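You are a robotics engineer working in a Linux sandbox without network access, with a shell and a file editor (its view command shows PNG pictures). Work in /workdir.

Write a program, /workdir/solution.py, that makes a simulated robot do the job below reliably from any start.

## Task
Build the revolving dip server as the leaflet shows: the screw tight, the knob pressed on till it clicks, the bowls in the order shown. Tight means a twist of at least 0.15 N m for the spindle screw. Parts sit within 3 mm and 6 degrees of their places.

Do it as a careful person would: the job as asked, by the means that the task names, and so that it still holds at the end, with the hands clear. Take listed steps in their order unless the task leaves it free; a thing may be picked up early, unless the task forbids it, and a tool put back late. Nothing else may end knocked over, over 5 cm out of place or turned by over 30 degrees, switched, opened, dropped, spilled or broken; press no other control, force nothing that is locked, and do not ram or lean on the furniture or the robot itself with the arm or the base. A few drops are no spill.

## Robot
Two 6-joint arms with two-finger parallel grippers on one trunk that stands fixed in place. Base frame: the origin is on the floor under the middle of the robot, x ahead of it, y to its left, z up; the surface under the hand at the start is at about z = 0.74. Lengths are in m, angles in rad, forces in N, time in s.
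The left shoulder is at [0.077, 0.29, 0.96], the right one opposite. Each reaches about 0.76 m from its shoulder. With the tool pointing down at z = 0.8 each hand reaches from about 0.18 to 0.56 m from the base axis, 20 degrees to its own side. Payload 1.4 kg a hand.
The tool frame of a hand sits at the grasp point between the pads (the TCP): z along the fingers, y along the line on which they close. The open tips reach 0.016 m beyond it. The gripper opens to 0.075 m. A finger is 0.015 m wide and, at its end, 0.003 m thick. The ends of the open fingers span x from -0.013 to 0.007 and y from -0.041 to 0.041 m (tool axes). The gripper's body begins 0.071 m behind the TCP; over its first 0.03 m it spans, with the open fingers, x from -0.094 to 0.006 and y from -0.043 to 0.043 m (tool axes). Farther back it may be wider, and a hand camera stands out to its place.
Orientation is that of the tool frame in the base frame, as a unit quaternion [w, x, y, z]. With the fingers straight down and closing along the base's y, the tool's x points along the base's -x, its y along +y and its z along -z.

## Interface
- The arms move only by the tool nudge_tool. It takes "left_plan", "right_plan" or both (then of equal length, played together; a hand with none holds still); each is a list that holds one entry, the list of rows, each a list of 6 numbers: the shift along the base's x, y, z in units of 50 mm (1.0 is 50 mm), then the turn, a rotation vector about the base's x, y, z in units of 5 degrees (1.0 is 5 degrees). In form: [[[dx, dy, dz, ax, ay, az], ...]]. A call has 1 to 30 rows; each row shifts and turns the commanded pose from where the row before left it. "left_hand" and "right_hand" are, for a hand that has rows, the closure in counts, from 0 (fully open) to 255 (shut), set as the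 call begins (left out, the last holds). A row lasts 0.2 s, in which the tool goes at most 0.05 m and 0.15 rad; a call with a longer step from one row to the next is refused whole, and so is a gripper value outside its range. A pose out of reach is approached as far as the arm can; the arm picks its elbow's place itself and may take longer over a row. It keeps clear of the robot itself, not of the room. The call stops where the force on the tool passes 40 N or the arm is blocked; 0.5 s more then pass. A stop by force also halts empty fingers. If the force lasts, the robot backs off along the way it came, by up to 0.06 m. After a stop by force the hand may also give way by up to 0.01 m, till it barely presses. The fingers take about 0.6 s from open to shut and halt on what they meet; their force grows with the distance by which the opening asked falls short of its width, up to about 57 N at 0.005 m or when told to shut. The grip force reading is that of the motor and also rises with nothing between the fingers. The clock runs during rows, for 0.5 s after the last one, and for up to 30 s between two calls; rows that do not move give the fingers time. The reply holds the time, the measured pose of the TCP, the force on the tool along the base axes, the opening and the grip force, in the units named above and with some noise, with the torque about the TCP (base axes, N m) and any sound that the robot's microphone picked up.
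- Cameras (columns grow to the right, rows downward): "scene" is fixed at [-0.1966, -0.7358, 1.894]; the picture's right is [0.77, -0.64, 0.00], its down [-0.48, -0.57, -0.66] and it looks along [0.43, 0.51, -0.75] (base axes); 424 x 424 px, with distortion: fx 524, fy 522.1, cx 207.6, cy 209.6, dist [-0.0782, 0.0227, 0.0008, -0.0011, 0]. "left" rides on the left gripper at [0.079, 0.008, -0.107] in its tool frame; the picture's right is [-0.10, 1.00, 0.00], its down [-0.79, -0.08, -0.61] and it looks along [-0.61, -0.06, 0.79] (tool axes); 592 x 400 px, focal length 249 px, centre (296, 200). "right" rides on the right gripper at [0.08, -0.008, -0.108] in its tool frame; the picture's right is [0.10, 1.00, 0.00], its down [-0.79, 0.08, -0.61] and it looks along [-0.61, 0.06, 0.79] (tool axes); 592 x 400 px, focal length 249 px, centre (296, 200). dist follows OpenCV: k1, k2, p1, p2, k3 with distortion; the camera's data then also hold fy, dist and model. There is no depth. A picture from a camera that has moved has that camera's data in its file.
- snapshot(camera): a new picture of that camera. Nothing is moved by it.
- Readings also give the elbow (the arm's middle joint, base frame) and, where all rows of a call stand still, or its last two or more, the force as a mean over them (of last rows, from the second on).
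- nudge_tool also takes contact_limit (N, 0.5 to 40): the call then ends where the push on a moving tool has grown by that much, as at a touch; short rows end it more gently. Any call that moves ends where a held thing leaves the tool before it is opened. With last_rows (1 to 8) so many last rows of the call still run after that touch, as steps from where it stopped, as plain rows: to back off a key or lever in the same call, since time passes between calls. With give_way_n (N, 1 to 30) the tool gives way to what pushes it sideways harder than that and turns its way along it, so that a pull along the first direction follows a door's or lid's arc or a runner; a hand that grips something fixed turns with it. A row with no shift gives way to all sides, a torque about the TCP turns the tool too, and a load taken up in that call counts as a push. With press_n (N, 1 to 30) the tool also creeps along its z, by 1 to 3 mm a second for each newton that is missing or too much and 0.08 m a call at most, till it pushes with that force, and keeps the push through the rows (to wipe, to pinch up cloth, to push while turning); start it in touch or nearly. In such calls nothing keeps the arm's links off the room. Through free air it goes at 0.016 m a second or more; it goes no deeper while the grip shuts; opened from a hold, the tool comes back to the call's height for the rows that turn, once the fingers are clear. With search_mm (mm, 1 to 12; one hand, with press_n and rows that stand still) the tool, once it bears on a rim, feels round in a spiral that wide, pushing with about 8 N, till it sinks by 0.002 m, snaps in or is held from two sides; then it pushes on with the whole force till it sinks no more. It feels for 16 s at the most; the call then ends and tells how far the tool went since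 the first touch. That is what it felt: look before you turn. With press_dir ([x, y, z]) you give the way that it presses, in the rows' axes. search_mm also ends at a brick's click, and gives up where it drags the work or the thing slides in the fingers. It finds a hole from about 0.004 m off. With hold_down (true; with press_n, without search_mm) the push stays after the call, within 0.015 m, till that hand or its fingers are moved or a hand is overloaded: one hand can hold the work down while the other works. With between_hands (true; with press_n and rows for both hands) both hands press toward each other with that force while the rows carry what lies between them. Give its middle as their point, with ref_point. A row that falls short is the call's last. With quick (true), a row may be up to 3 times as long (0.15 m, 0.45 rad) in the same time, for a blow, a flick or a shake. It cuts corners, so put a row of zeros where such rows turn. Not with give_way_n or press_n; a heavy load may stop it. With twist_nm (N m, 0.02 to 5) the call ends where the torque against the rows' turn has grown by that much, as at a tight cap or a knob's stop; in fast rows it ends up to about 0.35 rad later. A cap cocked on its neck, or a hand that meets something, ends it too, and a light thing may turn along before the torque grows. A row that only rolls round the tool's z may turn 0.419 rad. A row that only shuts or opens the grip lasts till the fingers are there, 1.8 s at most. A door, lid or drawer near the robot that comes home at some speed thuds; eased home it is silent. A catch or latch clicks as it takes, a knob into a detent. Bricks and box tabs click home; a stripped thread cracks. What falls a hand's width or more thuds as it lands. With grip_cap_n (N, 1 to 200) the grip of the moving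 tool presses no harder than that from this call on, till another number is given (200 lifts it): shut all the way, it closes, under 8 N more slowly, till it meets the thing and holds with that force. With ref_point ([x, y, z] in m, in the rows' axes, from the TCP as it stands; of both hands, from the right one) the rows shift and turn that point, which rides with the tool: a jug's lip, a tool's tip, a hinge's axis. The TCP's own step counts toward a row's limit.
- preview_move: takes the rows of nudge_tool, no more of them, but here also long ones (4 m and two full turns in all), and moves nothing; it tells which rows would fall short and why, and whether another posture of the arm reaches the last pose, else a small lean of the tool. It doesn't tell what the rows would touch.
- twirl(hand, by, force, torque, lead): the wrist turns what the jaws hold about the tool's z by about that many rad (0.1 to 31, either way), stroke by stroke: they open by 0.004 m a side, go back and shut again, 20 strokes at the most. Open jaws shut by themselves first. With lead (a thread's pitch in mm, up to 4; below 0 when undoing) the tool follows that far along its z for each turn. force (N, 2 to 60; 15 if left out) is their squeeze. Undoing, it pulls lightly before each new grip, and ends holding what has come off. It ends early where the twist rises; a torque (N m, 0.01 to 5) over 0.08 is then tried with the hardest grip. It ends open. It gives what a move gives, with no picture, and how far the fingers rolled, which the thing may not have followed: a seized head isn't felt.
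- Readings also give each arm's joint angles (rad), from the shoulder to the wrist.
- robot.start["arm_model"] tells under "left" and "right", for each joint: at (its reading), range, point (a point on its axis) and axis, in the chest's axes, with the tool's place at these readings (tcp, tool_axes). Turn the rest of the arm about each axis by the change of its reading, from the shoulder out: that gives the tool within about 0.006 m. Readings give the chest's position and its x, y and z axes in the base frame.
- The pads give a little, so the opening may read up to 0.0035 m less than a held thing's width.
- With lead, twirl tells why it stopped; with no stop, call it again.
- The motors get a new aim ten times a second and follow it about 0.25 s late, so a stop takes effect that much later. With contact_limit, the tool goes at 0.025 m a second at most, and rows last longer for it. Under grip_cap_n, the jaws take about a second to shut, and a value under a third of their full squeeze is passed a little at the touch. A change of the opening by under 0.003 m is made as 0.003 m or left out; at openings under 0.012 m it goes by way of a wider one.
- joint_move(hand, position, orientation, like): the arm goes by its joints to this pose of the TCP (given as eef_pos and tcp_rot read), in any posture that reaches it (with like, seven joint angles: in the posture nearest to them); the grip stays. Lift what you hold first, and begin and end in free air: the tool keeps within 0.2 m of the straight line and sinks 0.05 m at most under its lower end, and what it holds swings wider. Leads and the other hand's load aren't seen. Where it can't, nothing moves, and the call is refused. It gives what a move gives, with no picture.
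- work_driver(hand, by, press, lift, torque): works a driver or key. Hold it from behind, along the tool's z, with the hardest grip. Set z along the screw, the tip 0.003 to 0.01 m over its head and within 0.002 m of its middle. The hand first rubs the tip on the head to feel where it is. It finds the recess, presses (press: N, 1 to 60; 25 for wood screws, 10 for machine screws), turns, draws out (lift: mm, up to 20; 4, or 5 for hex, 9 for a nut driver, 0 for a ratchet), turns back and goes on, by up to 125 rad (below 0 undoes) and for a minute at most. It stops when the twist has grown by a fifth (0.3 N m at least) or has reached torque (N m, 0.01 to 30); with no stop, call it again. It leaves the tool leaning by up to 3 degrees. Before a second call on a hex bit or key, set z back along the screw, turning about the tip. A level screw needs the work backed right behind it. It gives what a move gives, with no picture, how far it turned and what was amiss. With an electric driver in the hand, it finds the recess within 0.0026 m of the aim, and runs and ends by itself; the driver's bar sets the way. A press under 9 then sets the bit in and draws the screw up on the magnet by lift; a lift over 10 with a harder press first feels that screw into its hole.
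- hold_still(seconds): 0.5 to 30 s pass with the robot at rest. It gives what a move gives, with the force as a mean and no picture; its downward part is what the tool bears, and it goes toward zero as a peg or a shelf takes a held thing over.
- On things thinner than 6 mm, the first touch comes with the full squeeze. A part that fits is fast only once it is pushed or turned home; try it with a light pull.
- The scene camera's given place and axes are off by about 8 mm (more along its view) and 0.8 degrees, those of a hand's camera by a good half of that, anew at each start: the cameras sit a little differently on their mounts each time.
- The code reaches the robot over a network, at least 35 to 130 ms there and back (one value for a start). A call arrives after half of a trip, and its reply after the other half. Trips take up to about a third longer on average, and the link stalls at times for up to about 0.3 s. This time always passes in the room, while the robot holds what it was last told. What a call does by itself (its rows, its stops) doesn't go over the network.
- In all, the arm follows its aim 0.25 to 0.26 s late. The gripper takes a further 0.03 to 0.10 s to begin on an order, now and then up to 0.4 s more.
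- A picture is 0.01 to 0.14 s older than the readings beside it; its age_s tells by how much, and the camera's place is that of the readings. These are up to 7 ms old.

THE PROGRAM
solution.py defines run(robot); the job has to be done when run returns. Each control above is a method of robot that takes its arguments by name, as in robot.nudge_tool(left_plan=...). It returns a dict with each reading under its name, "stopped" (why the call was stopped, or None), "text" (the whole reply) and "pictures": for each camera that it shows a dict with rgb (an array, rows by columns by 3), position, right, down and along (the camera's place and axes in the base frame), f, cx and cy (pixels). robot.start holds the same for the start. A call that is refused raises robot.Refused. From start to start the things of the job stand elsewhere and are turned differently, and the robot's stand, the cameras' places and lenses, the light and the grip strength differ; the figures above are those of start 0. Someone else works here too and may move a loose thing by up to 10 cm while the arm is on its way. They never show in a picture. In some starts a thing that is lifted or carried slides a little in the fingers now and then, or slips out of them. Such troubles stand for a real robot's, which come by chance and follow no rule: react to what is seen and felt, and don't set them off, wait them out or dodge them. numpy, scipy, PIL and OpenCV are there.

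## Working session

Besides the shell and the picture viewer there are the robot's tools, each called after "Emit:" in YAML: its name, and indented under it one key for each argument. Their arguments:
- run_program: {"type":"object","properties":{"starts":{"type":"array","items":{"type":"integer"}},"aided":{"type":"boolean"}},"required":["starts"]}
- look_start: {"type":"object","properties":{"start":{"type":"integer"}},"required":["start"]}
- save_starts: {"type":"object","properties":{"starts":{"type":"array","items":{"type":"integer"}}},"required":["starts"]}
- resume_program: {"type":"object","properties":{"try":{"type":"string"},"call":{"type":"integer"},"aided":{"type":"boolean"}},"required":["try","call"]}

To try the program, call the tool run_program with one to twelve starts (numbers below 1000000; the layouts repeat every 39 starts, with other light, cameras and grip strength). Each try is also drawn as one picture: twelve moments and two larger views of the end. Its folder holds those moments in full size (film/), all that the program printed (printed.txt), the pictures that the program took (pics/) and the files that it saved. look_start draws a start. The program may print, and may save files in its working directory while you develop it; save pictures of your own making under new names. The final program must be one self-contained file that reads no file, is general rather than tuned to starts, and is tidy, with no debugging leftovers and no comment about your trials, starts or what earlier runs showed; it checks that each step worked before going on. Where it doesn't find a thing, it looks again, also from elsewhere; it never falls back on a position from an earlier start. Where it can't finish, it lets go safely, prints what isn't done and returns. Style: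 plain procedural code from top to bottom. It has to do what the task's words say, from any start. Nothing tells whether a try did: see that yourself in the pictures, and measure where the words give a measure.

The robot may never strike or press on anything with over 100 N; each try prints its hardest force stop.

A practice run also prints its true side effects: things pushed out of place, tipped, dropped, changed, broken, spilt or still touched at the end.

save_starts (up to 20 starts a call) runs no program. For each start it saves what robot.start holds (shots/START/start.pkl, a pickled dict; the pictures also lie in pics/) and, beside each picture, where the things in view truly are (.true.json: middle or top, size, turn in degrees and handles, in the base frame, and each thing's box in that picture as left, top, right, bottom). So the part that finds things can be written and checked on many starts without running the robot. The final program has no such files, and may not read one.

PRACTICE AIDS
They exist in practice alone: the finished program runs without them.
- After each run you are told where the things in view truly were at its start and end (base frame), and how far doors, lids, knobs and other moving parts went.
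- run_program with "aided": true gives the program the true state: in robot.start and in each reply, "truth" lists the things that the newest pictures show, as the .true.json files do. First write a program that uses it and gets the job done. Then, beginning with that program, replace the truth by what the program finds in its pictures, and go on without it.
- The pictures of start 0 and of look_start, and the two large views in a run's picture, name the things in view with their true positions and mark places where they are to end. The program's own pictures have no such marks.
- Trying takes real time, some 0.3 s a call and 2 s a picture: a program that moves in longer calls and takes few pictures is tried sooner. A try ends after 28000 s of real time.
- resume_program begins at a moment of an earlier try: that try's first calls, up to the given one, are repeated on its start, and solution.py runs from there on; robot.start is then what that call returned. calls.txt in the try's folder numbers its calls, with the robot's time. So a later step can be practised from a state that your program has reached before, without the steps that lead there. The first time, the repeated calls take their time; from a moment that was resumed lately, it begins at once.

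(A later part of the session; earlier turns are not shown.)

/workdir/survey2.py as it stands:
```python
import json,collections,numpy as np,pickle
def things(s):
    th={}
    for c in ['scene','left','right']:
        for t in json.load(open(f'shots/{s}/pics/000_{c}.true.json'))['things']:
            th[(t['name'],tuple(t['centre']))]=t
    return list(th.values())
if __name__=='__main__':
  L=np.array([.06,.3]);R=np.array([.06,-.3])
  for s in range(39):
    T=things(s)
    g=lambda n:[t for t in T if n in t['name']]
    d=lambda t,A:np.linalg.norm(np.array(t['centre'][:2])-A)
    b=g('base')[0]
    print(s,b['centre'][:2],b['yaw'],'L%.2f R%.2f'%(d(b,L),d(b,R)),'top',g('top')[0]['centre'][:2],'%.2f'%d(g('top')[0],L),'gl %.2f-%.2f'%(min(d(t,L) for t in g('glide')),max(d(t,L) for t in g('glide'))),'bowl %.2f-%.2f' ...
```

```bash
cd /workdir && cat src/e_find.py
```

```text
# ---------------------------------------------------------------- finding the parts

def turned(bodies, rings=(), polarity=0):
    """A shape from measures in mm; its rings are centred: (radius, height, polarity, behind)."""
    return Bag(bodies=[[(r / 1000, z / 1000) for r, z in body] for body in bodies], polarity=polarity,
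               rings=[(0, 0, r / 1000, z / 1000, sign, behind) for r, z, sign, behind in rings])


RECESSES = [0.080 * heading(-k * 0.4 * np.pi) for k in range(5)]
TOP_FACE = 0.012
TOP = turned([], [(115, 1000 * TOP_FACE, 0, False), (23.9, 16.9, 0, False), (12, 31, 1, False)])
TOP.rings += [(p[0], p[1], 0.0216, TOP_FACE - 0.0003, 0, False) for p in RECESSES]

# tiers: radius and height of the cylinders that hold a part.
# rests: the ways it can lie, as the lean of its axis in degrees and the height of its foot's middle.
# width, grip, force: the jaws' gap on it, where on its axis they take it (upright, lying), and how hard.
# seat, entry: height of its foot over the base's when it is fitted, and how far it goes in.
# topple: the slant in degrees from which it falls back on its foot.
KINDS = {
    "glide": Bag(count=6, colour="white", tiers=[(0.0109, 0.021)], rests=[(0, 0), (90, 0.0109)],
                 width=0.0218, grip=(0.0145, 0.0083), force=25, seat=0.0135, entry=0.0075, topple=30,
                 shape=turned([[(10.9, 0), (10.9, 16.6)]], [(5.4, 17.05, 1, False)])),
    "bush": Bag(count=1, colour="brass", tiers=[(0.0108, 0.046)], rests=[(0, 0), (90, 0.0108)],
                width=0.0216, grip=(0.0335, 0.036), force=30, seat=0.021, entry=0.043, topple=10,
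                shape=turned([[(10.8, 0), (10.8, 45.8)]], [(7.05, 45.8, 1, False), (7.05, 0, 1, False)])),
    "top": Bag(count=1, tiers=[(0.115, TOP_FACE), (0.024, 0.018), (0.018, 0.0325)],
               width=0.036, grip=(0.027,), force=200, seat=0.035, entry=0.0325, topple=0, shape=TOP),
    "washer": Bag(count=1, colour="white", tiers=[(0.0148, 0.009)], rests=[(0, 0.006), (0, 0)],
                  width=0.0292, grip=(0.009,), force=25, seat=0.065, entry=0.0025, topple=0,
                  shape=turned([[(14.4, 8.9), (14.4, 9)]], [(4.1, 9, 1, False)])),
    "screw": Bag(count=1, colour="steel", tiers=[(0.0064, 0.026)], rests=[(0, 0), (79, 0.0029)],
                 width=0.0124, grip=(0.025, 0.022), force=25, seat=0.063, entry=0.011, topple=-1,
                 shape=turned([[(6.2, 18.2), (6.2, 26)], [(1.5, 0), (3.45, 1.5), (3.45, 18.2)]], polarity=1)),
    "knob": Bag(count=1, colour="brown", tiers=[(0.024, 0.0425)], rests=[(0, 0)],
                width=0.0476, grip=(0.0235,), force=200, seat=0.054, entry=0.028, topple=0,
                shape=turned([[(23.8, 0), (23.8, 31), (20.5, 36), (14, 40), (4, 42.5)]], polarity=1)),
    "bowl": Bag(count=5, colour="wood", tiers=[(0.027, 0.030)], rests=[(0, 0)],
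                width=0.053, grip=(0.0215,), force=20, seat=0.0415, entry=0.006, topple=0,
                shape=turned([[(19.8, 0), (23.8, 8), (26.7, 19), (27, 30)]], [(23.9, 30, 1, False)])),
}
for spec in KINDS.values():
    spec.radius, spec.height = spec.tiers[0][0], spec.tiers[-1][1]
    spec.hull = np.vstack([circle(r, z, 24) for r, height in spec.tiers for z in (0, height)])
LOOSE_GLIDE = turned([[(10.9, 0), (10.9, 16.6)]], [(5.4, 17.05, 0, False), (10.7, 16.6, 0, False), (10.7, 0, 0, False)])
STANDING_SCREW = turned([[(6.2, 18.2), (6.2, 26)]], [(3.2, 26, 0, False)])

# the bowls' woods in the leaflet's order, clockwise from above, with their pinkness, warmth and brightness
WOODS = {"padauk": (0.243, 0.315, -1.12), "oak": (-0.003, 0.3, -0.5), "purpleheart": (0.245, 0.1, -1.07),
         "cherry": (0.097, 0.305, -0.68), "walnut": (0.1, 0.193, -0.95)}


def hues(view):
    """Pinkness, warmth and brightness of each pixel, as logarithms."""
    red, green, blue = np.moveaxis(np.log(cv2.GaussianBlur(view.rgb.astype(np.float32), (0, 0), 0.9) + 4), 2, 0)
    return (red + blue) / 2 - green, (red - blue) / 2, green


def learn_tint(hand, views):
    """Takes the boards' colour in this hand's camera as the measure for all other colours."""
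    found = []
    for view in views:
        pink, warm, light = hues(view)
        board = (pink < -0.03) & (pink > -0.16) & (abs(warm - 0.02) < 0.1) & (light > 4.5) & (view.hidden == 0)
        found.append(np.c_[pink[board], warm[board]])
    W.arm[hand].tint = np.median(np.vstack(found), 0)


def colours(view):
    """Masks of the pixels that have each material's colour; also notes the hues as they compare with the boards'."""
    if not hasattr(view, "masks"):
        pink, warm, light = hues(view)
        pink, warm = pink - W.arm[view.hand].tint[0], warm - W.arm[view.hand].tint[1]
        board = (abs(warm) < 0.1) & (abs(pink + 0.02) < 0.048)
        table = (abs(warm - 0.2) < 0.1) & (abs(pink - 0.002) < 0.047)
        red, green, blue = np.moveaxis(cv2.blur(view.rgb, (3, 3)).astype(int), 2, 0)
        glare = np.maximum(red, green) > 228
        table |= glare & (red > green + 2) & (blue < red - 30) & (blue > 130)
        ground = ((board | table) & (view.hidden == 0) & (light > 4.0)).astype(np.float32)
        light = light - (cv2.blur(light * ground, (71, 71)) + 0.05) / (cv2.blur(ground, (71, 71)) + 0.01)
        brass = (pink < -0.11) & (warm > 0.25)
        slope = cv2.morphologyEx(view.soft, cv2.MORPH_GRADIENT, np.ones((3, 3), np.uint8)).max(2)
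        masks = dict(edge=slope > 0.04, board=board & (light > -0.8) & ~glare, table=table & (light > -0.8),
                     glare=glare, bare=(board | table) & (light > -0.8), brass=brass, blue=warm < -0.22,
                     white=(abs(warm) < 0.11) & (pink > 0.028) & (light > -0.65) & ~table,
                     steel=(abs(warm) < 0.11) & ((light < -0.45) | (pink > 0.03)),
                     brown=(abs(pink - 0.115) < 0.07) & (abs(warm - 0.19) < 0.11),
                     wood=((pink > 0.05) & (warm > 0.07) | (warm > 0.29) | (light < -1.2)) & (pink > -0.14) & ~table)
        view.masks = {name: mask.astype(np.float32) for name, mask in masks.items()}
        view.tones = np.dstack([pink, warm, light]).astype(np.float32)
    return view.masks


def layer(view, name, z):
    """A colour mask laid out on the table's grid at a height, and where the camera sees that grid."""
    grid = np.stack(np.broadcast_arrays(GRID_X[:, None], GRID_Y[None, :], z), -1)
    uv = project(view, grid)
    seen = visible(view, uv) & (np.linalg.norm(grid - view.eye[0], axis=2) < 1.9 * (view.eye[0][2] - z))
    return sample(colours(view)[name], uv) * seen, seen


def resting(kind, middle, ground, rest, yaw):
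    """Pose of a part that rests on the ground with its middle over a point."""
    R = rz(yaw) @ ry(rest[0] * DEG)
    return at_height(middle - R[:, 2] * KINDS[kind].height / 2, ground + rest[1]), R


def loose_part(kind, p, R, **more):
    return Bag(kind=kind, p=p, R=R, wood=None, ball_seen=False, **more)


def middle_of(part):
    return part.p + part.R[:, 2] * KINDS[part.kind].height / 2


def lies(part):
    return part.R[2, 2] < 0.7


def alike(part, other, gap):
    """Whether two fits show a part at one place and resting in one way."""
    agreement = part.R[:, 2] @ other.R[:, 2]
    return (apart(middle_of(part), middle_of(other)) < gap and abs(part.p[2] - other.p[2]) < 0.004
            and (agreement if part.kind == "screw" else abs(agreement)) > 0.85)


def sunk_shape(kind):
    """The shape of a part without what its seat hides."""
    spec = KINDS[kind]
    return Bag(**vars(spec.shape), sunk=spec.entry + 0.0005 if kind in ("glide", "screw", "bowl") else -1)


def loose_shape(kind, pose):
    if kind == "screw" and pose[1][2, 2] > 0.7:
        return STANDING_SCREW
    return LOOSE_GLIDE if kind == "glide" else KINDS[kind].shape


def colour_match(view, kind, pose, shifts):
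    """For each shift of a part, how well its colour fills its outline and ends there."""
    points, normal, _ = outline(view, Bag(**{**vars(loose_shape(kind, pose)), "rings": []}), pose)
    if len(points) < 10:
        return np.zeros(len(shifts))
    mask = colours(view)[KINDS[kind].colour]
    uv = project(view, points + shifts[:, None])
    step = normal * (0.5 + 0.002 * view.f / ((pose[0] - view.eye[0]) @ view.eye[1][:, 2]))
    inside = uv - step * max(1, KINDS[kind].radius / 0.01)
    return ((sample(mask, inside) - sample(mask, uv + step)) * visible(view, uv)).mean(1)


def settle(view, kind, poses, span, close=False):
    """The best fit of a part near any of some poses. Its merit, by colour and by edges, tells how sure that is.

    Close to the hand its shadow spoils the colours, and a large part shows an error in height.
    """
    shape, tinted = loose_shape(kind, poses[0]), 0.2 if close else 0.5
    heights = (-0.002, 0, 0.002) if close and KINDS[kind].radius > 0.02 else (0,)
    shifts = lattice(span, 0.001 if close else max(0.001, span / 5), heights)
    match = np.array([tinted * colour_match(view, kind, pose, shifts) + 2 * (1 - tinted) * edge_match(view, shape, pose, shifts)
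                      for pose in poses]) - 8 * abs(shifts[:, 2])
    i, j = np.unravel_index(match.argmax(), match.shape)
    found = fit(view, shape, (poses[i][0] + shifts[j], poses[i][1]), [0.003, 0.003, 0.001, 0.01, 0.01, 0.15],
                (4, 3, 2, 2, 1.5) if close else (3, 2, 1.5))
    found.kind, found.view = kind, view
    found.merit = (1 - tinted) * found.score + tinted * colour_match(view, kind, (found.p, found.R), np.zeros((1, 3)))[0]
    return found


def peaks(values, least, gap):
    """Places on the table's grid where values are highest within a gap."""
    places, values = [], values.copy()
    while values.max() > least and len(places) < 14:
        i, j = np.unravel_index(values.argmax(), values.shape)
        places.append(np.array([GRID_X[i], GRID_Y[j], 0.0]))
        cv2.circle(values, (int(j), int(i)), int(gap / CELL), 0, -1)
    return places


def guesses(view, kind, spot, span, close=False):
    """Fits of a part near a point, one for each way that it may rest there."""
    spec, found, heights = KINDS[kind], [], support()
    for rest in spec.rests:
        ground = float(cell(heights, spot + circle(0 if rest[0] else 0.7 * spec.radius, 0, 8)).max())
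        middle = on_plane(view, project(view, spot), ground + rest[1] + np.cos(rest[0] * DEG) * spec.height / 2)
        for yaws in np.arange(0, 180 if kind == "bush" else 360, 20).reshape(-1, 3) if rest[0] else [[0]]:
            found.append(settle(view, kind, [resting(kind, middle, ground, rest, a * DEG) for a in yaws], span, close))
    return found


def detect(view, kind, region):
    """All likely parts of a kind that a picture shows within a region of the table's grid."""
    spec, found = KINDS[kind], []
    level = np.maximum(support(), MAT) + (0.005 if kind == "screw" else spec.height / 2)
    mask, radius = layer(view, spec.colour, level)[0], spec.radius / CELL
    blobs = average(mask, disc(radius)) - 0.7 * average(mask, disc(2.2 * radius + 2, 1.6 * radius + 1))
    for spot in peaks(blobs * region, 0.3, 1.7 * spec.radius + 0.004):
        fits = guesses(view, kind, at_height(spot, cell(level, spot)), 0.004 + spec.height / 5)
        found += [f for f in fits if f.merit > max(0.5, max(g.merit for g in fits) - 0.1) and f.count >= 12]
    return found


def share(views, name, z):
    """In what share of the pictures each cell of the table's grid has a colour."""
    masks, seen = zip(*[layer(view, name, z) for view in views])
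    return sum(masks) / np.maximum(sum(seen), 1)


def map_table(views):
    """Maps the two boards, the bare patches and the blue key."""
    area = (abs(GRID_X[:, None] - W.middle[0]) < 0.32) & (abs(GRID_Y - W.middle[1]) < 0.62)
    board = share(views, "board", MAT) / (1.05 - share(views, "glare", MAT))
    W.ground = np.full(board.shape, TABLE, np.float32)
    for side in (-1, 1):
        cells = grown(grown((board > 0.6) & area & (side * (GRID_Y - W.middle[1]) > 0), -0.0075), 0.0075)
        count, labels, stats, _ = cv2.connectedComponentsWithStats(cells.astype(np.uint8))
        if count > 1:
            largest = labels == 1 + stats[1:, 4].argmax()
            touching = np.unique(labels[cells & grown(grown(largest, 0.06), 0.06)])
            corners = cv2.boxPoints(cv2.minAreaRect(cv2.findNonZero(np.isin(labels, touching).astype(np.uint8))))
            cv2.fillConvexPoly(W.ground, np.round(corners).astype(np.int32), MAT)
    W.bare = np.where(W.ground > TABLE + 0.001, board > 0.4, share(views, "bare", TABLE) > 0.45) & area
    W.key = grown(grown((share(views, "blue", 0.837) > 0.5) & area, -0.004), 0.008)
    W.region = grown(grown(grown(W.bare, -0.005), 0.045), -0.03) | (W.ground > TABLE + 0.001)


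def in_sight(view, part):
    middle = middle_of(part)
    return (visible(view, project(view, middle + circle(KINDS[part.kind].radius, 0, 6))).all()
            and norm(middle - view.eye[0]) < 1.9 * (view.eye[0][2] - middle[2]))


def gather(kind, views, region, gap):
    """Likely parts of a kind; each has the merit that all pictures of its place give it, less the worst."""
    tried, parts = [], []
    for f in sorted((f for view in views for f in detect(view, kind, region)), key=lambda f: -f.merit * min(f.count, 30)):
        if not cell(region, middle_of(f)) or any(alike(f, g, gap) for g in tried):
            continue
        tried.append(f)
        seen = [f] + [settle(view, kind, [(f.p, f.R)], 0.6 * gap) for view in views if view is not f.view and in_sight(view, f)]
        merits = sorted([g.merit for g in seen] + [0.5] * (len(seen) == 1), reverse=True)
        seen = [g for g in seen if g.merit > 0.5]
        best = max(seen, key=lambda g: g.merit ** 3 * g.count)
        scatter = np.median([apart(middle_of(g), middle_of(best)) for g in seen])
        merit = np.mean(merits[:max(2, len(merits) - 1)]) - 12 * scatter
        parts.append(loose_part(kind, best.p, best.R, seen=seen, merit=merit))
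    return parts


def take_stock(views, gap, sought=None):
    """The loose parts; where two claim the same place, the surer one has it. The sought kind may lie on the server."""
    wanted = {kind: spec.count - sum(seat.kind == kind for seat in W.fitted) for kind, spec in KINDS.items()}
    server = near(W.base, 0.115 if is_fitted("top") else 0.1)
    face = server.copy()
    for part in fitted_parts():
        if part.kind != "top" and not (part.kind == "glide" and is_fitted("top")):
            face &= ~near(part.p, KINDS[part.kind].radius + 0.004)
    found = [part for kind in KINDS if wanted[kind] and kind != "top"
             for part in gather(kind, views, np.where(server, face & (kind == sought), W.region), gap)]
    parts = []
    for part in sorted(found, key=lambda part: 0.12 * sum(apart(p, middle_of(part)) < 0.02 for p in W.empty) - part.merit):
        room = all(apart(middle_of(part), middle_of(other))
                   > (0.8 if other.kind == part.kind else 1.05) * (KINDS[part.kind].radius + KINDS[other.kind].radius)
                   for other in parts)
        if room and part.merit > 0.5 and sum(other.kind == part.kind for other in parts) < wanted[part.kind]:
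            parts.append(part)
        elif room: note('  spare', part.kind, '%.2f' % part.merit, part.p.round(3), lies(part))  #D
    return parts + (find_top(views) if wanted["top"] else [])


def name_woods(bowls):
    """Gives each loose bowl the wood, of those not yet fitted, that its colour suits."""
    names, tones = [name for name in WOODS if not any(seat.wood == name for seat in W.fitted)], []
    for bowl in bowls:
        pixels = []
        for found in bowl.seen:
            uv = project(found.view, found.p + np.vstack([circle(r, 0.03) for r in (0.008, 0.015, 0.022)]))
            values = sample(found.view.tones, uv)[visible(found.view, uv)]
            pixels += [v for v in values if v[2] >= np.median(values[:, 2])]
        tones.append(np.median(pixels, 0))
    misfit = [[norm((tone - WOODS[name]) / [0.012, 0.027, 0.11]) ** 2 for name in names] for tone in tones]
    for i, j in zip(*linear_sum_assignment(np.reshape(misfit, (len(tones), len(names))))):
        bowls[i].wood = names[j]
        note('wood', names[j], tones[i], bowls[i].p)  #D


def note_landmarks(parts):
    """Upright parts that several pictures show tie those pictures together."""
    for part in parts:
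        if part.kind in ("glide", "bowl") and not lies(part):
            seen, height = [f for f in part.seen if f.merit > 0.68 and f.count > 20], 0.8 * KINDS[part.kind].height
            rays = [(f.view, f.view.eye[1].T @ (f.p + height * UP - f.view.eye[0]), part.p[2] + height) for f in seen]
            W.landmarks += [rays] * (len(rays) > 1)


def fit_top(view, pose, span):
    """Full pose of the round top as this picture has it, or None."""
    (p, R), rim, shifts = pose, Bag(bodies=[], rings=TOP.rings[:3], polarity=0), lattice(span, 0.002)
    p = p + shifts[edge_match(view, rim, pose, shifts).argmax()]
    shifts, yaws = lattice(0.004, 0.002), np.arange(0, 72, 2) * DEG
    match = np.array([edge_match(view, TOP, (p, R @ rz(a)), shifts) for a in yaws])
    i, j = np.unravel_index(match.argmax(), match.shape)
    found = fit(view, TOP, (p + shifts[j], R @ rz(yaws[i])), [0.006] * 3 + [0.05] * 3, (6, 4, 3, 2, 2, 1.5))
    return found if found.score > 0.45 and found.count > 70 else None


def find_top(views):
    """The top, as a list of one part or none: a pale disc on a board, or else a large round edge anywhere."""
    pale = share(views, "table", MAT + TOP_FACE)
    disc_match = (average(pale, disc(44)) - 0.6 * average(pale, disc(52, 48))) * grown(W.ground > TABLE + 0.001, 0.02)
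    edges = share(views, "edge", MAT + TOP_FACE)
    ring_match = (average(edges, disc(48, 44)) - average(edges, disc(56, 52))) * W.region
    for spot in peaks(disc_match, 0.35, 0.05)[:2] + peaks(ring_match, 0.05, 0.03)[:6]:
        for height in (MAT, TABLE, MAT + 0.016):
            fits = [fit_top(view, (at_height(spot, height), np.eye(3)), 0.024) for view in views
                    if apart(view.eye[0], spot) < 0.3]
            best = max(filter(None, fits), key=lambda found: found.count * found.score, default=None)
            if best and best.score > 0.55:
                return [loose_part("top", best.p, best.R)]
    return []
```

```bash
cd /workdir && dmesg 2>/dev/null | tail -5; python3 - <<'EOF'
L=[l.split() for l in open('runs/024_start26/calls.txt') if l[0].isdigit()]
t=[float(l[1]) for l in L]
for i in range(1,len(L)):
    if t[i]-t[i-1]>12: print(L[i-1],L[i],'%.1f'%(t[i]-t[i-1]))
EOF
ls runs/024_start26/pics/*.png | sed 's/.*\///;s/.png//' | sort -n | tail -50 | tr '\n' ' '; head -3 runs/024_start26/calls.txt
```

```text
['288', '389.7', 's', 'snapshot'] ['289', '420.9', 's', 'nudge_tool'] 31.2
['667', '922.3', 's', 'snapshot'] ['668', '941.9', 's', 'nudge_tool'] 19.6
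['731', '1026.0', 's', 'snapshot'] ['732', '1045.7', 's', 'nudge_tool'] 19.7
['795', '1129.7', 's', 'snapshot'] ['796', '1148.7', 's', 'nudge_tool'] 19.0
['859', '1232.1', 's', 'snapshot'] ['860', '1255.5', 's', 'nudge_tool'] 23.4
['917', '1326.7', 's', 'snapshot'] ['918', '1344.8', 's', 'nudge_tool'] 18.1
['980', '1424.8', 's', 'snapshot'] ['981', '1442.1', 's', 'nudge_tool'] 17.3
['1044', '1525.1', 's', 'snapshot'] ['1045', '1544.6', 's', 'nudge_tool'] 19.5
['1102', '1615.8', 's', 'snapshot'] ['1103', '1633.7', 's', 'nudge_tool'] 17.9
['1166', '1721.5', 's', 'snapshot'] ['1167', '1739.3', 's', 'nudge_tool'] 17.8
['1230', '1824.6', 's', 'snapshot'] ['1231', '1847.5', 's', 'nudge_tool'] 22.9
1199_left 1203_left 1207_right 1210_right 1213_right 1216_right 1219_right 1222_right 1225_right 1228_right 1231_right 1237_left 1240_left 1243_left 1246_left 1249_left 1252_left 1255_left 1259_left 1262_left 1265_left 1268_left 1272_right 1275_right 1278_right 1281_right 1284_right 1287_right 1290_right 1293_right 1296_right 1299_right 1302_right 1305_right 1308_right 1311_right 1314_right 1318_right 1321_right 1324_right 1327_right 1331_left 1334_left 1337_left 1340_left 1343_left 1346_left 1349_left 1352_left 1355_left 1 0.8 s joint_move
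2 1.5 s joint_move
3 4.1 s nudge_tool
```

```bash
cd /workdir && cat src/f_plan.py src/g_act.py
```

```text
# ---------------------------------------------------------------- the server and what stands in the way

def seat_for(kind, offset=(0, 0), wood=None):
    return Bag(kind=kind, wood=wood, offset=(offset[0], offset[1], KINDS[kind].seat))


def place_of(seat):
    return W.base + rz(W.base_yaw) @ seat.offset


def is_fitted(kind, offset=(0, 0)):
    return any(seat.kind == kind and apart(seat.offset, offset) < 0.01 for seat in W.fitted)


def fitted_parts():
    return [Bag(kind=seat.kind, p=place_of(seat), R=np.eye(3)) for seat in W.fitted]


def server_shape():
    """The edges that the server shows as far as it is built."""
    if is_fitted("top"):
        rings = [ring for ring in TOP.rings if not is_fitted("bowl", ring[:2]) and ring[2] > 0.015 * is_fitted("washer")]
        bodies = [[(r, z + seat.offset[2], *seat.offset[:2]) for r, z in KINDS[seat.kind].shape.bodies[0]]
                  for seat in W.fitted if seat.kind in ("knob", "bowl")]
        rings = [(x, y, radius, z + KINDS["top"].seat, sign, True) for x, y, radius, z, sign, _ in rings]
        return Bag(bodies=bodies, rings=rings, polarity=0, sunk=KINDS["top"].seat + TOP_FACE - 0.001)
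    rings = [(*ring[:2], 0.0109, 0.0301, -1, False) if is_fitted("glide", ring[:2]) else ring for ring in BASE_POCKETS.rings]
    rings.append((0, 0, 0.00705, 0.0668, 1, False) if is_fitted("bush") else BASE.rings[-1])
    return Bag(bodies=BASE.bodies, rings=rings, polarity=1)


def in_hand(hand, tool):
    """The part that a hand holds, as it stands at a pose of the tool."""
    held = W.arm[hand].held
    return Bag(kind=held.kind, p=tool[0] + tool[1] @ held.p, R=tool[1] @ held.R)


def behind(view, parts):
    """The view with all that some parts cover left out."""
    cover = np.zeros_like(view.hidden)
    for part in parts:
        uv = project(view, part.p + KINDS[part.kind].hull @ part.R.T)
        cv2.fillConvexPoly(cover, cv2.convexHull(np.round(np.clip(uv, -2000, 2000)).astype(np.int32)), 1)
    return Bag(**{**vars(view), "hidden": view.hidden | cv2.dilate(cover, np.ones((5, 5), np.uint8))})


def clear_view(view, part):
    """The view without the knob and the bowls that stand between the camera and a part."""
    return behind(view, [other for other in fitted_parts() if other.kind in ("knob", "bowl")
                         and apart(other.p, view.eye[0]) < apart(part.p, view.eye[0]) - 0.01])


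def fit_server(view, span=0.008, swing=6):
    """Full pose of the server as this picture has it, or None; the search goes over a span and a swing in degrees."""
    shape, place = server_shape(), W.base
    view = behind(view, [in_hand(view.hand, view.grip)] if W.arm[view.hand].held else [])
    if span > 0.01:
        rim = Bag(bodies=[], rings=shape.rings[:1], polarity=0) if is_fitted("top") else BASE_RIM
        shifts = lattice(span, 0.002 if span < 0.05 else 0.003)
        place = place + shifts[edge_match(view, rim, (place, np.eye(3)), shifts).argmax()]
    shifts, swings = lattice(0.008, 0.0016), np.arange(-swing, swing + 1, 1.5)
    match = np.array([edge_match(view, shape, (place, rz(W.base_yaw + a * DEG)), shifts) - 0.012 * abs(a) / swing
                      for a in swings]) - 1.5 * np.linalg.norm(shifts, axis=1)
    i, j = np.unravel_index(match.argmax(), match.shape)
    found = fit(view, shape, (place + shifts[j], rz(W.base_yaw + swings[i] * DEG)), [0.003, 0.003, 0.003, 0.012, 0.012, 0.03])
    note('   server %.2f %d' % (found.score, found.count), ((found.p - W.base) * 1e3).round(1), turn_vector(found.R @ rz(-W.base_yaw)).round(3), (found.spread[:3] * 1e3).round(1))  #D
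    if found.score < 0.5 or found.count < (40 if span < 0.01 else 70):
        return None
    W.base, W.base_yaw = at_height(found.p, TABLE), W.base_yaw + turn_vector(found.R @ rz(-W.base_yaw))[2]
    return found


def support():
    """Map of the heights at which a loose part can rest."""
    radius, face = (0.115, KINDS["top"].seat + TOP_FACE) if is_fitted("top") else (0.1, BASE_FACE)
    return np.where(near(W.base, radius), TABLE + face, W.ground)


def relief_of(part):
    """Map of a part's heights."""
    spec = KINDS[part.kind]
    if lies(part):
        cells = sum(near(part.p + s * part.R[:, 2], spec.radius) for s in np.linspace(0.004, spec.height - 0.004, 5))
        return (cells > 0) * (middle_of(part)[2] + spec.radius)
    return np.max([near(part.p, radius) * (part.p[2] + height) for radius, height in spec.tiers], 0)


def relief(without=None):
    """Map of the heights of all solid things; what is not known counts as tall."""
    if W.ground is None:
        return np.full((len(GRID_X), len(GRID_Y)), 0.85)
    unknown = ~grown(W.region, 0.02) & (GRID_X[:, None] > W.middle[0] + 0.16)
    heights = np.maximum(np.maximum(support(), 0.847 * (W.key | unknown)), near(W.base, 0.007) * (TABLE + SPINDLE_TOP))
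    heights[:, abs(GRID_Y - W.middle[1]) > 0.585] = 0.885  # furniture beside the table
    for part in fitted_parts() + W.loose:
        if part is not without:
            heights = np.maximum(heights, relief_of(part))
    return heights


# ---------------------------------------------------------------- choosing hand and attitude

TILT_STEP = 5 * DEG
TILTS, YAWS = np.arange(-7, 14) * TILT_STEP, np.arange(24) * 15 * DEG
PLAY = 0.014  # how much wider than a part the jaws open


def pad(R):
    """The point between the fingertips, in tool axes, that meets a part's axis; the lowest corner is 5.5 mm under it."""
    up = R[2]
    x, corner = 0.0005 - 0.004 * up[0], 0.0058 if up[0] < 0 else -0.0048
    return np.array([x, 0, 0.0158]) + up * (0.0055 - (x - corner) * up[0])


def weigh_obstacles(without=None):
    """Readies the maps against which attitudes are judged, each with the cost of reaching into it."""
    solid = relief(without)
    rough = np.maximum(solid, 0.76 * (W.clutter & ~(near(middle_of(without), 0.02) if without else False)))
    solid = solid - 0.004 * (solid < MAT + 0.001)  # a fingertip may come to rest on a board's edge
    W.obstacles = [(spread(solid, 0.0025), np.inf), (spread(rough, 0.0025), 15), (spread(rough, 0.0075), 5),
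                   (spread(rough, 0.0125), 1.5)]
    W.costs = {}


def stance_cost(hand, point, width, yaw, tilt):
    """How awkward it is to have the fingertips at a point in this attitude."""
    veer, R = wrap(yaw - bearing(hand, point)), attitude(yaw, tilt)
    if abs(veer) > 106 * DEG:
        return np.inf
    p = point - R @ pad(R)
    points = hand_points(width + PLAY)
    body = p + points @ R.T - 0.006 * (points[:, 2:] < -0.05) * UP
    crowding = sum(cost for heights, cost in W.obstacles if (cell(heights, body) > body[:, 2]).any())
    room = min(slack(hand, p, R), slack(hand, p + 0.035 * UP, R)) if crowding < np.inf else -1
    if room < 0 or body[:, 0].min() < 0.09:
        return np.inf
    sight = np.linspace(p + R @ CAMERA + 0.02 * UP, point + 0.01 * UP, 16)[:-2]
    failures = sum(side == hand and apart(place, point) < 0.02 and (axes * R).sum() > 2.85 for side, place, axes in W.barred)
    stretch = max(0, 1.25 - true_angles(hand, p + 0.02 * UP, R)[2])
    return ((tilt / (20 * DEG)) ** 2 + (veer / (70 * DEG)) ** 2 + (stretch / 0.2) ** 2 + (max(0, 0.12 - room) / 0.05) ** 2
            + (max(0, 0.18 - body[:, 0].min()) / 0.013) ** 2 + crowding + 20 * failures
            + 6 * (cell(W.obstacles[0][0], sight) > sight[:, 2]).any())


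def stances(hand, point, width, yaws=YAWS):
    """For each of the tilts, the least cost of a stance at a point and the yaw that has it."""
    keys = [(hand, tuple(point.round(4)), width, round(yaw / DEG) % 360) for yaw in yaws]
    for key, yaw in zip(keys, yaws):
        if key not in W.costs:
            W.costs[key] = [stance_cost(hand, point, width, yaw, tilt) for tilt in TILTS]
    table = np.array([W.costs[key] for key in keys])
    return table.min(0), np.asarray(yaws)[table.argmin(0)]


def flipped(part):
    """A glide or bush with its ends exchanged."""
    length = KINDS[part.kind].shape.bodies[0][-1][1]
    return Bag(**{**vars(part), "p": part.p + part.R[:, 2] * length, "R": part.R @ rx(np.pi)})


def grasps(part):
    """The ways to take a part: where along its axis, with what gap and yaws, and the steps of tilt that set it upright.

    A lying part can also be taken by its two ends, or askew so that the jaws turn it, but only to lay it down elsewhere.
    The same goes for a glide as long as it isn't known which end has the ball.
    """
    spec = KINDS[part.kind]
    usual = dict(part=part, width=spec.width, spare=0.0, skew=0.0, ends=False, steps=None, cost=0)
    if not lies(part):
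        return [Bag(**{**usual, "along": spec.grip[0], "yaws": YAWS, "steps": 0})]
    ways, toward = [], lean_of(part.R)[1]
    for yaw in (toward, toward + np.pi):
        ways.append(dict(along=spec.height / 2, yaws=[yaw + np.pi / 2], width=spec.height, ends=True, cost=8))
        ways += [dict(along=spec.grip[1], yaws=[yaw + skew], skew=skew, spare=0.016 * skew ** 2, cost=3 + 16 * skew ** 2)
                 for skew in np.array([-40, -20, 20, 40]) * DEG]
    for end in [part] + [flipped(part)] * (part.kind == "bush"):
        lean, toward = lean_of(end.R)
        known = part.kind != "glide" or part.ball_seen
        ways += [dict(part=end, along=spec.grip[1], yaws=[toward + yaw], steps=sign * round(lean / TILT_STEP) if known else None)
                 for yaw, sign in ((0, 1), (np.pi, -1))]
    return [Bag(**{**usual, **way}) for way in ways]


def grasp_point(part, grasp):
    return part.p + part.R[:, 2] * grasp.along + 0.001 * UP * grasp.ends


def free_spots(part):
    """Bare places near the server with room to put a part down."""
    spec = KINDS[part.kind]
    free = W.bare & (relief(part) < W.ground + 0.001) & (spread(W.ground, 0.003) == spread(W.ground, -0.003))
    room = elbow_room(free) - max(spec.radius, 0.8 * spec.height * lies(part))
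    reach = np.min([abs(np.hypot(GRID_X[:, None] - shoulder(hand)[0], GRID_Y - shoulder(hand)[1]) - 0.38) for hand in SIDE], 0)
    worth = 1 + np.minimum(room, 0.04) - 0.1 * np.hypot(GRID_X[:, None] - W.base[0], GRID_Y - W.base[1])
    worth *= (room > 0.012) & (reach < 0.15) & (GRID_X[:, None] > 0.26)
    return [at_height(spot, cell(W.ground, spot)) for spot in peaks(worth, 0, 0.06)]


def plan(part, seat, spots=(), relay=True):
    """The first move of the cheapest way from a part to its seat: straight there, or by way of one of the spots."""
    spec, best, goals = KINDS[part.kind], Bag(cost=np.inf), []
    for spot in spots:
        if spec.topple >= 0:
            goal = Bag(kind=part.kind, p=spot, R=np.eye(3))
            goals.append((goal, 6 + plan(goal, seat).cost))
        for yaw in YAWS if relay and lies(part) else []:
            R = rz(yaw) @ ry(spec.rests[1][0] * DEG)
            goal = Bag(kind=part.kind, p=at_height(spot - spec.grip[1] * R[:, 2], spot[2] + spec.rests[1][1]), R=R, ball_seen=True)
            goals.append((goal, 6 + min(plan(goal, seat, [spot], False).cost, 90)))
    for hand, grasp in ((hand, grasp) for hand in SIDE for grasp in grasps(part) if grasp.steps is not None or relay and spots):
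        costs, yaws = stances(hand, grasp_point(grasp.part, grasp), grasp.width + grasp.spare, grasp.yaws)
        if not np.isfinite(costs).any():
            continue
        options = []
        if grasp.steps is not None:
            put_costs, put_yaws = stances(hand, place_of(seat) + grasp.along * UP, grasp.width)
            unseen = (TILTS > 42 * DEG) * (part.kind == "bush")  # from so low the camera misses the base
            options.append((None, 0, grasp.steps, (put_costs + 40 * unseen, put_yaws)))
        for goal, onward in goals:
            if lies(goal):
                yaw = grasp.yaws[0] - grasp.skew + lean_of(goal.R)[1] - lean_of(grasp.part.R)[1]
                options.append((goal, onward + grasp.cost, 0, stances(hand, grasp_point(goal, grasp), grasp.width, [yaw])))
            elif grasp.steps is not None:
                options += [(goal, onward + 8 * (5 * short / max(spec.topple, 1)) ** 2, grasp.steps - short * np.sign(grasp.steps),
                             stances(hand, grasp_point(goal, grasp), grasp.width))
                            for short in range(1 + spec.topple // 5 * lies(part))]
        for goal, extra, steps, (put_costs, put_yaws) in options:
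            total = extra + costs + np.r_[costs + np.inf, put_costs, costs + np.inf][len(TILTS) + steps:][:len(TILTS)]
            i = total.argmin()
            if total[i] < best.cost:
                best = Bag(cost=total[i], hand=hand, grasp=grasp, take=attitude(yaws[i], TILTS[i]), goal=goal,
                           put=attitude(put_yaws[i + steps], TILTS[i + steps]))
    return best


def best_move(parts, seat):
    """Chooses among parts that would do for a seat, and how to move the chosen one; None if there is no way."""
    moves = []
    for by_spots in (False, True):
        for part in parts if min([move.cost for move in moves] + [np.inf]) > 17 else []:
            weigh_obstacles(part)
            moves.append(Bag(loose=part, **vars(plan(part, seat, free_spots(part) if by_spots else ()))))
    best = min(moves, key=lambda move: move.cost)
    return best if best.cost < np.inf else None


# ---------------------------------------------------------------- taking a part and putting it in

# where a part is tried next, in mm along and across the camera's view, if it has not gone in
RETRIES = [(0, 0), (0, 0), (1.5, 0), (-1.5, 0), (0, 1.5), (0, -1.5), (3, 0), (-3, 0)]


def find_server(hand):
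    """Looks for the server from above, over a wide span; False if it isn't seen."""
    for distance, veer in ((0.28, 0), (0.36, 40), (0.36, -40), (0.24, 0)):
        view = overlook(hand, W.base + 0.03 * UP, distance, veer * DEG)
        found = view and fit_server(view)
        if view and (found and found.score > 0.7 or fit_server(view, 0.12, 180) or found):
            return True
    return False


def forget(part):
    W.loose = [other for other in W.loose if other is not part]


def refind(view, part):
    """A closer fit of a loose part, or None if it isn't there."""
    if part.kind == "top":
        found = fit_top(view, (part.p, part.R), 0.012)
        return found and Bag(kind="top", **vars(found))
    found = max(guesses(view, part.kind, middle_of(part), 0.012, True),
                key=lambda f: f.merit + 0.003 * f.count + 0.1 * alike(f, part, 0.02))
    note('   refind %.2f %d' % (found.merit, found.count), ((middle_of(found) - middle_of(part)) * 1e3).round(1), np.degrees(lean_of(found.R)).round())  #D
    if found.merit < 0.52 or found.count < 18:
        return None
    return flipped(found) if part.kind != "screw" and lies(found) and found.R[:, 2] @ part.R[:, 2] < 0 else found


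def find_ball(part):
    """Looks closely at one end of a lying glide, if a hand can, and turns its axis so that it points to the ball."""
    weigh_obstacles(part)
    point, axis = middle_of(part) + 0.035 * UP, lean_of(part.R)[1]
    ways = sorted((stance_cost(hand, point, 0.022, axis + a * DEG, tilt) + 12 * np.sin(a * DEG) ** 2, hand, axis + a * DEG, tilt)
                  for hand in SIDE for a in (-30, 0, 30, 150, 180, 210) for tilt in (25 * DEG, 35 * DEG))
    for cost, hand, yaw, tilt in ways[:3]:
        R = attitude(yaw, tilt)
        if cost > 40:
            return
        open_jaws(hand, 0.03)
        view = travel(hand, point - R @ pad(R), R) and approach(hand, point - R @ pad(R), R, 0.01) and look(hand)
        found = view and refind(view, part)
        if not (found and lies(found)):
            continue
        facing = unit(view.eye[0] - middle_of(found)) @ found.R[:, 2]
        found = flipped(found) if facing < 0 else found
        face = found.p + np.vstack([circle(r, 0.0166, 24) for r in (0.002, 0.004, 0.006, 0.007)]) @ found.R.T
        contrast = sample(hues(view)[2], project(view, face)).std()
        note('   ball %.2f %.3f' % (facing, contrast))  #D
        if abs(facing) > 0.55 and not 0.08 < contrast < 0.12:
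            found = found if contrast > 0.1 else flipped(found)
            part.p, part.R, part.ball_seen = found.p, found.R, True
            return


def fit_held(view, sunk=False):
    """Corrects from a picture how the part sits in the fingers; it is more likely to slide down than sideways."""
    held, part = W.arm[view.hand].held, in_hand(view.hand, view.grip)
    shape, view = sunk_shape(held.kind) if sunk else KINDS[held.kind].shape, clear_view(view, part)
    start = at_height(view.grip[0] + view.grip[1] @ held.pinch - held.along * part.R[:, 2], part.p[2])
    doubt = [0.0011, 0.0011, 0.0025] + [0.06 if held.kind in ("bush", "screw", "top") else 0.02] * 3
    shifts = lattice(0.003, 0.001, np.arange(-0.012, 0.0081, 0.001))
    slid = shifts[(edge_match(view, shape, (start, part.R), shifts) - 2 * np.linalg.norm(shifts * [2, 2, 1], axis=1)).argmax()]
    same, other = (fit(view, shape, (start + shift, part.R), doubt, (3, 2, 2, 1.5)) for shift in (0, slid))
    found = other if other.score > same.score + 0.12 else same
    note('   held %.2f %d' % (found.score, found.count), ((found.p - part.p) * 1e3).round(1), turn_vector(found.R @ part.R.T).round(3), (found.spread[:3] * 1e3).round(1))  #D
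    if found.score > 0.45 and found.count >= 15:
        held.p, held.R = view.grip[1].T @ (found.p - view.grip[0]), view.grip[1].T @ found.R


def feel_depth(hand, excess):
    """The camera can't well tell how far off the held part is; the height at which it has touched down does."""
    held = W.arm[hand].held
    ray = unit(held.pinch - CAMERA)
    slope = (tool_pose(hand)[1] @ ray)[2]
    if abs(excess) < 0.006:
        shift = -ray * excess * slope / (slope ** 2 + 0.23)
        held.p, held.pinch = held.p + shift, held.pinch + shift


def open_jaws(hand, width):
    W.arm[hand].held = None
    send(hand, still(2), width + PLAY)


def shut_jaws(hand, width, force, spare=0.0):
    """Closes the fingers; True if they stop on something of this width, or wider by no more than spare."""
    for _ in range(2):
        if send(hand, still(3), 0, grip_cap_n=force):
            break
    return -0.005 < opening(hand) - width < 0.003 + spare


def descend(hand, p, R, clearance):
    """Brings the tool exactly over a pose, then straight down to it; False if it didn't get there."""
    if approach(hand, p + clearance * UP, R, 0.0012):
        lower(hand, tool_pose(hand)[0][2] - p[2])
    return norm(tool_pose(hand)[0] - p) < 0.006


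def take(move):
    """Grips the part of a move; False if it wasn't as expected, and what is known of it has been corrected."""
    hand, grasp, part, R = move.hand, move.grasp, Bag(**vars(move.grasp.part)), move.take
    spec, point, gap = KINDS[part.kind], grasp_point(part, grasp), grasp.width + grasp.spare
    clearance = relief_of(part).max() - point[2] + 0.01
    hover = point - R @ pad(R) + (clearance + 0.012) * UP
    open_jaws(hand, gap)
    if not (travel(hand, hover + 0.02 * UP, R) and approach(hand, hover, R, 0.01)):
        W.barred.append((hand, point, R))
        return False
    found = refind(look(hand), part)
    truth('refind', part.kind, found)  #D
    if found is None:
        W.barred.append((hand, point, R))
        W.empty.append(middle_of(part))
        W.stale = True
        return False
    move.loose.p, move.loose.R = found.p, found.R
    swing = wrap(lean_of(found.R)[1] - lean_of(part.R)[1]) if lies(part) else 0.0
    if lies(found) != lies(part) or abs(swing) > 12 * DEG or apart(grasp_point(found, grasp), point) > 0.012:
        move.loose.ball_seen &= alike(found, part, 0.02)
        return False
    point, R = grasp_point(found, grasp), rz(swing) @ R
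    taken = descend(hand, point - R @ pad(R), R, clearance) and shut_jaws(hand, grasp.width, spec.force, grasp.spare)
    st(hand, 'shut')  #D
    if not taken:
        note('NOT TAKEN', ((tool_pose(hand)[0] + tool_pose(hand)[1] @ pad(R) - point) * 1e3).round(1), opening(hand))  #D
        W.barred.append((hand, point, R))
        open_jaws(hand, gap)
        rise(hand, 0.03)
        return False
    p, R = tool_pose(hand)
    pinch, axes = R.T @ (point - p) * [1, 0, 1], R.T @ found.R
    note('   grasp', ((R.T @ (point - p) - pad(R)) * 1e3).round(1))  #D
    for _ in range(2):
        axes = turn(np.cross(axes[:, 2], unit(axes[:, 2] * ([0, 1, 0] if grasp.ends else [1, 0, 1])))) @ axes
    forget(move.loose)
    W.bare |= (relief_of(move.loose) > 0) & (part.kind not in ("washer", "screw"))
    W.arm[hand].held = Bag(kind=part.kind, loose=move.loose, p=pinch - grasp.along * axes[:, 2], R=axes, pinch=pinch,
                           along=grasp.along, width=gap, hull=spec.hull - 0.012 * UP * (part.kind == "top"),
                           origin=(Bag(kind=part.kind, p=found.p, R=found.R), attitude(*angles_of(R))))
    return True


def let_go(hand):
    """Opens the fingers, and lifts them clear of the part."""
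    spec = KINDS[W.arm[hand].held.kind]
    open_jaws(hand, W.arm[hand].held.width)
    rise(hand, spec.height - spec.grip[0] + 0.018)


def put_down(hand, goal, R):
    """Sets the held part on a free spot, where it counts as loose again."""
    held, ground = W.arm[hand].held, float(cell(W.ground, middle_of(goal)))
    body = (held.p + KINDS[held.kind].hull @ held.R.T) @ R.T
    p = at_height(goal.p - R @ held.p, ground - body[:, 2].min() - 0.001)
    if not (travel(hand, p + 0.04 * UP, R) and descend(hand, p, R, 0.012)):
        lower(hand, tool_pose(hand)[0][2] - p[2])
    part = in_hand(hand, tool_pose(hand))
    let_go(hand)
    held.loose.p, held.loose.R = at_height(part.p, goal.p[2]), goal.R
    W.loose.append(held.loose)


def set_aside(hand):
    """Stands the held part on the free spot that is easiest to reach, or else puts it back where it came from."""
    held, tilt = W.arm[hand].held, angles_of(upright(hand, 0))[1]
    weigh_obstacles()
    ways = [(stance_cost(hand, spot + held.along * UP, held.width, yaw, tilt), yaw, tuple(spot))
            for spot in free_spots(Bag(kind=held.kind, R=np.eye(3))) for yaw in YAWS if held.kind != "top"]
    cost, yaw, spot = min(ways, default=(np.inf, 0, None))
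    if cost < 25:
        put_down(hand, Bag(kind=held.kind, p=np.array(spot), R=np.eye(3)), attitude(yaw, tilt))
    else:
        put_down(hand, *held.origin)


def upright(hand, yaw):
    """The attitude at a yaw in which the held part stands upright."""
    axis = W.arm[hand].held.R[:, 2]
    return attitude(yaw, np.clip(np.arctan2(-axis[0], -axis[2]), TILTS[0] - TILT_STEP, TILTS[-1] + TILT_STEP))


def sight_seat(hand, seat, sunk=False):
    """Looks from where the hand is; the seat's place, or None if the server isn't seen."""
    view, held = look(hand), W.arm[hand].held
    if held:
        fit_held(view, sunk)
    server = None if held and held.kind == "top" else fit_server(view) or fit_server(view, 0.02, 15)
    return server and Bag(p=server.p + server.R @ seat.offset)


def come_to_seat(hand, seat, R):
    """Takes the hand close over a seat; the seat's place as seen from there, or None."""
    spec = KINDS[seat.kind]
    for _ in range(3):
        p = place_of(seat) + (spec.entry + spec.grip[0] + 0.025) * UP - R @ pad(R)
        seen = travel(hand, p + 0.015 * UP, R) and approach(hand, p, R, 0.005) and sight_seat(hand, seat)
        if seen or not find_server(hand):
            return seen
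    return None


def insert(hand, seat, yaw, goal):
    """Lowers the held part into its seat, trying round about if it is held up; False if it never went in."""
    spec, held = KINDS[seat.kind], W.arm[hand].held
    for along, across in RETRIES:
        offset = rz(yaw) @ [along / 1000, across / 1000, spec.entry + 0.006]
        for _ in range(4):
            R = upright(hand, yaw)
            approach(hand, goal + offset - R @ held.p, R, 0.001)
            seen = sight_seat(hand, seat)
            goal, part = seen.p if seen else goal, in_hand(hand, tool_pose(hand))
            truth('hover', seat.kind, part, goal)  #D
            if apart(part.p, goal + offset) < 0.0013 and part.R[2, 2] > np.cos(3 * DEG):
                break
        if apart(part.p, goal + offset) > 0.005:
            return False
        lower(hand, part.p[2] - goal[2] + 0.003)
        st(hand, 'lowered')  #D
        seen = sight_seat(hand, seat, True)
        goal = seen.p if seen else goal
        truth('lowered', seat.kind, in_hand(hand, tool_pose(hand)), goal)  #D
        part = in_hand(hand, tool_pose(hand))
        height = part.p[2] - goal[2]
        if seat.kind in ("bush", "top") and 0.006 < height < spec.entry - 0.009 and apart(part.p, goal) < 0.005:
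            lower(hand, height)  # it binds while it is held, and slides the rest of the way once it is let go
            return True
        home = height < np.clip(0.62 * spec.entry, 0.0045, 0.007)
        feel_depth(hand, height - (0.0005 if home else spec.entry))
        if home and apart(in_hand(hand, tool_pose(hand)).p, goal) < (0.0022 if seat.kind == "washer" else 0.005):
            return True
        rise(hand, spec.entry + 0.008 - height)
    return False


def sits(view, seat):
    """Whether a picture shows a part home in its seat."""
    if seat.kind == "top":
        server = fit_server(view, 0.012, 36)
        return bool(server) and abs(server.p[2] - TABLE) < 0.006 and server.R[2, 2] > np.cos(3 * DEG)
    part = Bag(kind=seat.kind, p=place_of(seat), R=np.eye(3))
    server = fit_server(behind(view, [part])) or fit_server(behind(view, [part]), 0.02, 15)
    if not server:
        return False
    p, view = server.p + server.R @ seat.offset, clear_view(view, part)
    found = fit(view, sunk_shape(seat.kind), (p, server.R), [0.001, 0.001, 0.002, 0.03, 0.03, 0.03], (3, 2, 1.5))
    white = colour_match(view, seat.kind, (found.p, found.R), np.zeros((1, 3)))[0]
    note('   sits %.2f %d %.2f' % (found.score, found.count, white), ((found.p - p) * 1e3).round(1), turn_vector(found.R @ server.R.T).round(3))  #D
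    return (found.score > 0.45 and apart(found.p, p) < 0.003 and abs(found.p[2] - p[2]) < 0.004
            and (white > 0.25 or KINDS[seat.kind].colour != "white"))


def check_seats(hand, seats):
    """Looks at the server from above, if need be from several sides, and notes which of some seats have their parts."""
    doubtful = seats
    W.fitted += [seat for seat in seats if seat not in W.fitted]
    for distance, veer in ((0.24, 0), (0.2, 60), (0.2, -60)):
        view = overlook(hand, W.base + 0.03 * UP, distance, veer * DEG)
        doubtful = [seat for seat in doubtful if not (view and sits(view, seat))]
        if not doubtful:
            return
        if veer == 0 and not (view and fit_server(view)):
            find_server(hand)
    note('EMPTY', [(seat.kind, np.round(seat.offset, 3)) for seat in doubtful])  #D
    W.fitted = [seat for seat in W.fitted if seat not in doubtful]
    W.stale = True
```

```bash
cd /workdir && ls -la runs/024_start13/ && cat pl.py && cat off.py && python3 -c "
from survey2 import things
T=things(26); T=list(T.values()) if isinstance(T,dict) else T
for t in T:
    if any(k in t['name'] for k in ('key','screw','board','washer')): print(t)
"
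```

```text
total 255764
drwxr-xr-x  4 agent agent      4096 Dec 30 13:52 .
drwxr-xr-x 64 agent agent      4096 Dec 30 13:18 ..
-rw-r--r--  1 agent agent     20181 Jan  1  1970 calls.txt
drwxr-xr-x  2 agent agent      4096 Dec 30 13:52 film
-rw-r--r--  1 agent agent   1231347 Jan  1  1970 film.png
-rw-r--r--  1 agent agent 260471314 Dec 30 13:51 log.pkl
-rw-r--r--  1 agent agent     42729 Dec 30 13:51 notes.txt
drwxr-xr-x  2 agent agent     12288 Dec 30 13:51 pics
-rw-r--r--  1 agent agent        25 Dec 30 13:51 printed.txt
-rw-r--r--  1 agent agent     97218 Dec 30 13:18 solution.py
from off import *
import time
S=pickle.load(open('v/stock.pkl','rb'))
for r,blob in S.items():
    if sys.argv[1:] and r.split('start')[1] not in sys.argv[1:]: continue
    vars(W).update(pickle.loads(zlib.decompress(blob))); W.robot=Bag(n=0); W.barred=[]; t0=time.time()
    room = elbow_room((W.bare & (W.ground < TABLE + 0.001)) | near(W.base, 0.112))
    apart_from_tall = elbow_room((relief() < 0.772) | near(W.base, 0.105))
    goals = [W.base + shift for shift in lattice(0.18, 0.005) if cell(apart_from_tall, W.base + shift) > 0.125 and cell(room, np.linspace(W.base, W.base + shift, 20)).min() > 0.105]
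    goal = min(goals + [W.base], key=lambda p: out_of_reach(p) + 0.1 * apart(p, W.base))
    print(r,W.base.round(3),goal.round(3),len(goals),'%.3f %.3f'%(out_of_reach(W.base),out_of_reach(goal)))
    if out_of_reach(W.base)-out_of_reach(goal)>.04: W.bare|=near(W.base,.112); W.base=goal
    out=[]
    for seat in [seat_for('glide',p) for p in POCKETS]+[seat_for(k) for k in ('bush','top','washer','screw','knob')]+[seat_for('bowl',p,w) for p,w in zip(RECESSES,WOODS)]:
        for k in range(4):
            m=best_move([p for p in W.loose if p.kind==seat.kind and p.wood==seat.wood],seat)
            if m is None: out.append(seat.kind+' NONE'); break
            if m.cost>9 or m.goal: out.append('%s %s %.0f %s%s'%(seat.kind,m.hand[0],m.cost,np.degrees([wrap(angles_of(m.take)[0]-bearing(m.hand,m.loose.p)),angles_of(m.take)[1],angles_of(m.put)[1]]).round().astype(int),'>%s%s'%(m.goal.p[:2].round(2),'L'*int(lies(m.goal))) if m.goal else ''))
            W.loose=[p for p in W.loose if p is not m.loose]
            if not m.goal: break
            W.loose.append(Bag(**{"wood":seat.wood,**vars(m.goal),"ball_seen":True}))
        W.fitted.append(seat)
    print('  ','; '.join(out),'%.0fs'%(time.time()-t0))
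import glob,pickle,os,sys,zlib
for _f in sorted(glob.glob('/workdir/src/[a-h]_*.py'))+['/workdir/src/dev.py']: exec(compile(open(_f).read(),_f,'exec'))
from mont import mont
np.set_printoptions(precision=4,suppress=True,linewidth=190)
def load(run):
    run=glob.glob(f'/workdir/runs/{run}')[0]
    D=pickle.load(open(run+'/log.pkl','rb')); D['run']=run
    files=[f for f in sorted(glob.glob(run+'/pics/*.png'),key=lambda f:int(os.path.basename(f).split('_')[0])) if not os.path.basename(f).startswith('000')]
    files=files[len(files)-len(D['views']):]
    for d,f in zip(D['views'],files): d['file']=f
    D['by']={d['n']:d for d in D['views']}; D['models']={h:np.r_[m,np.zeros(21-len(m))] for h,m in D['models'].items()}
    W.arm={h:Bag(model=D['models'][h],mount=D['mounts'][h][0],mount_weight=D['mounts'][h][1],held=None,tint=D.get('tints',{}).get(h)) for h in SIDE}
    W.robot=Bag(n=0,truth=D['truth0']); W.fitted=[]; W.loose=[]
    return D
def state(D,i):
    vars(W).update(pickle.loads(zlib.decompress(D['check'][i][2])))
def getview(D,d,model=None):
    if isinstance(d,int):
        d=D['by'][max(n for n in D['by'] if n<=d)]
        c=[i for i,c in enumerate(D['check']) if c[0]<=d['n']]
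        if c: state(D,c[-1])
        W.base,W.base_yaw,W.fitted=d['base'],d['yaw'],d['fitted']; W.arm[d['hand']].held=d['held'] and Bag(**vars(d['held'])); W.robot.truth=d['truth']
    v=Bag(**d); v.rgb=cv2.imread(d['file'])[...,::-1].copy()
    W.arm[v.hand].model=D['models'][v.hand] if model is None else model
    develop(v); return v
def draw(v,items,s=2,box=None,col=(0,255,0)):
    im=np.ascontiguousarray(v.rgb[...,::-1]); x0=y0=0
    if box is not None:
        x0,y0=max(0,int(box[0])),max(0,int(box[1])); im=im[y0:int(box[3]),x0:int(box[2])]
    im=cv2.resize(im,None,fx=s,fy=s,interpolation=cv2.INTER_CUBIC)
    for shape,pose in items:
        P=outline(v,shape,pose)[0]
        for u in project(v,P): cv2.circle(im,tuple(np.round((u-[x0,y0]+.5)*s-.5).astype(int).tolist()),0 if s<3 else 1,col,-1)
    return im
def world(D):
    th={}
    for d in [dict(truth=D['truth0'])]+D['views']:
        for t in d['truth'] or []: th[(t['name'],tuple(np.round(t['centre'],2)))]=t
    return list(th.values())
def flush():
    print('\n'.join(NOTES)); NOTES.clear()
{'name': 'stepped washer', 'centre': [0.355, -0.16, 0.759], 'size': [0.03, 0.029, 0.009], 'yaw': -90.0, 'tilt': 0, 'foot_top_z': [0.755, 0.764], 'box': [480, 145, 508, 167]}
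{'name': 'spindle screw', 'centre': [0.397, -0.248, 0.754], 'size': [0.013, 0.013, 0.026], 'yaw': -18.0, 'tilt': 79, 'foot_top_z': [0.744, 0.765], 'box': [409, 168, 421, 183]}
```

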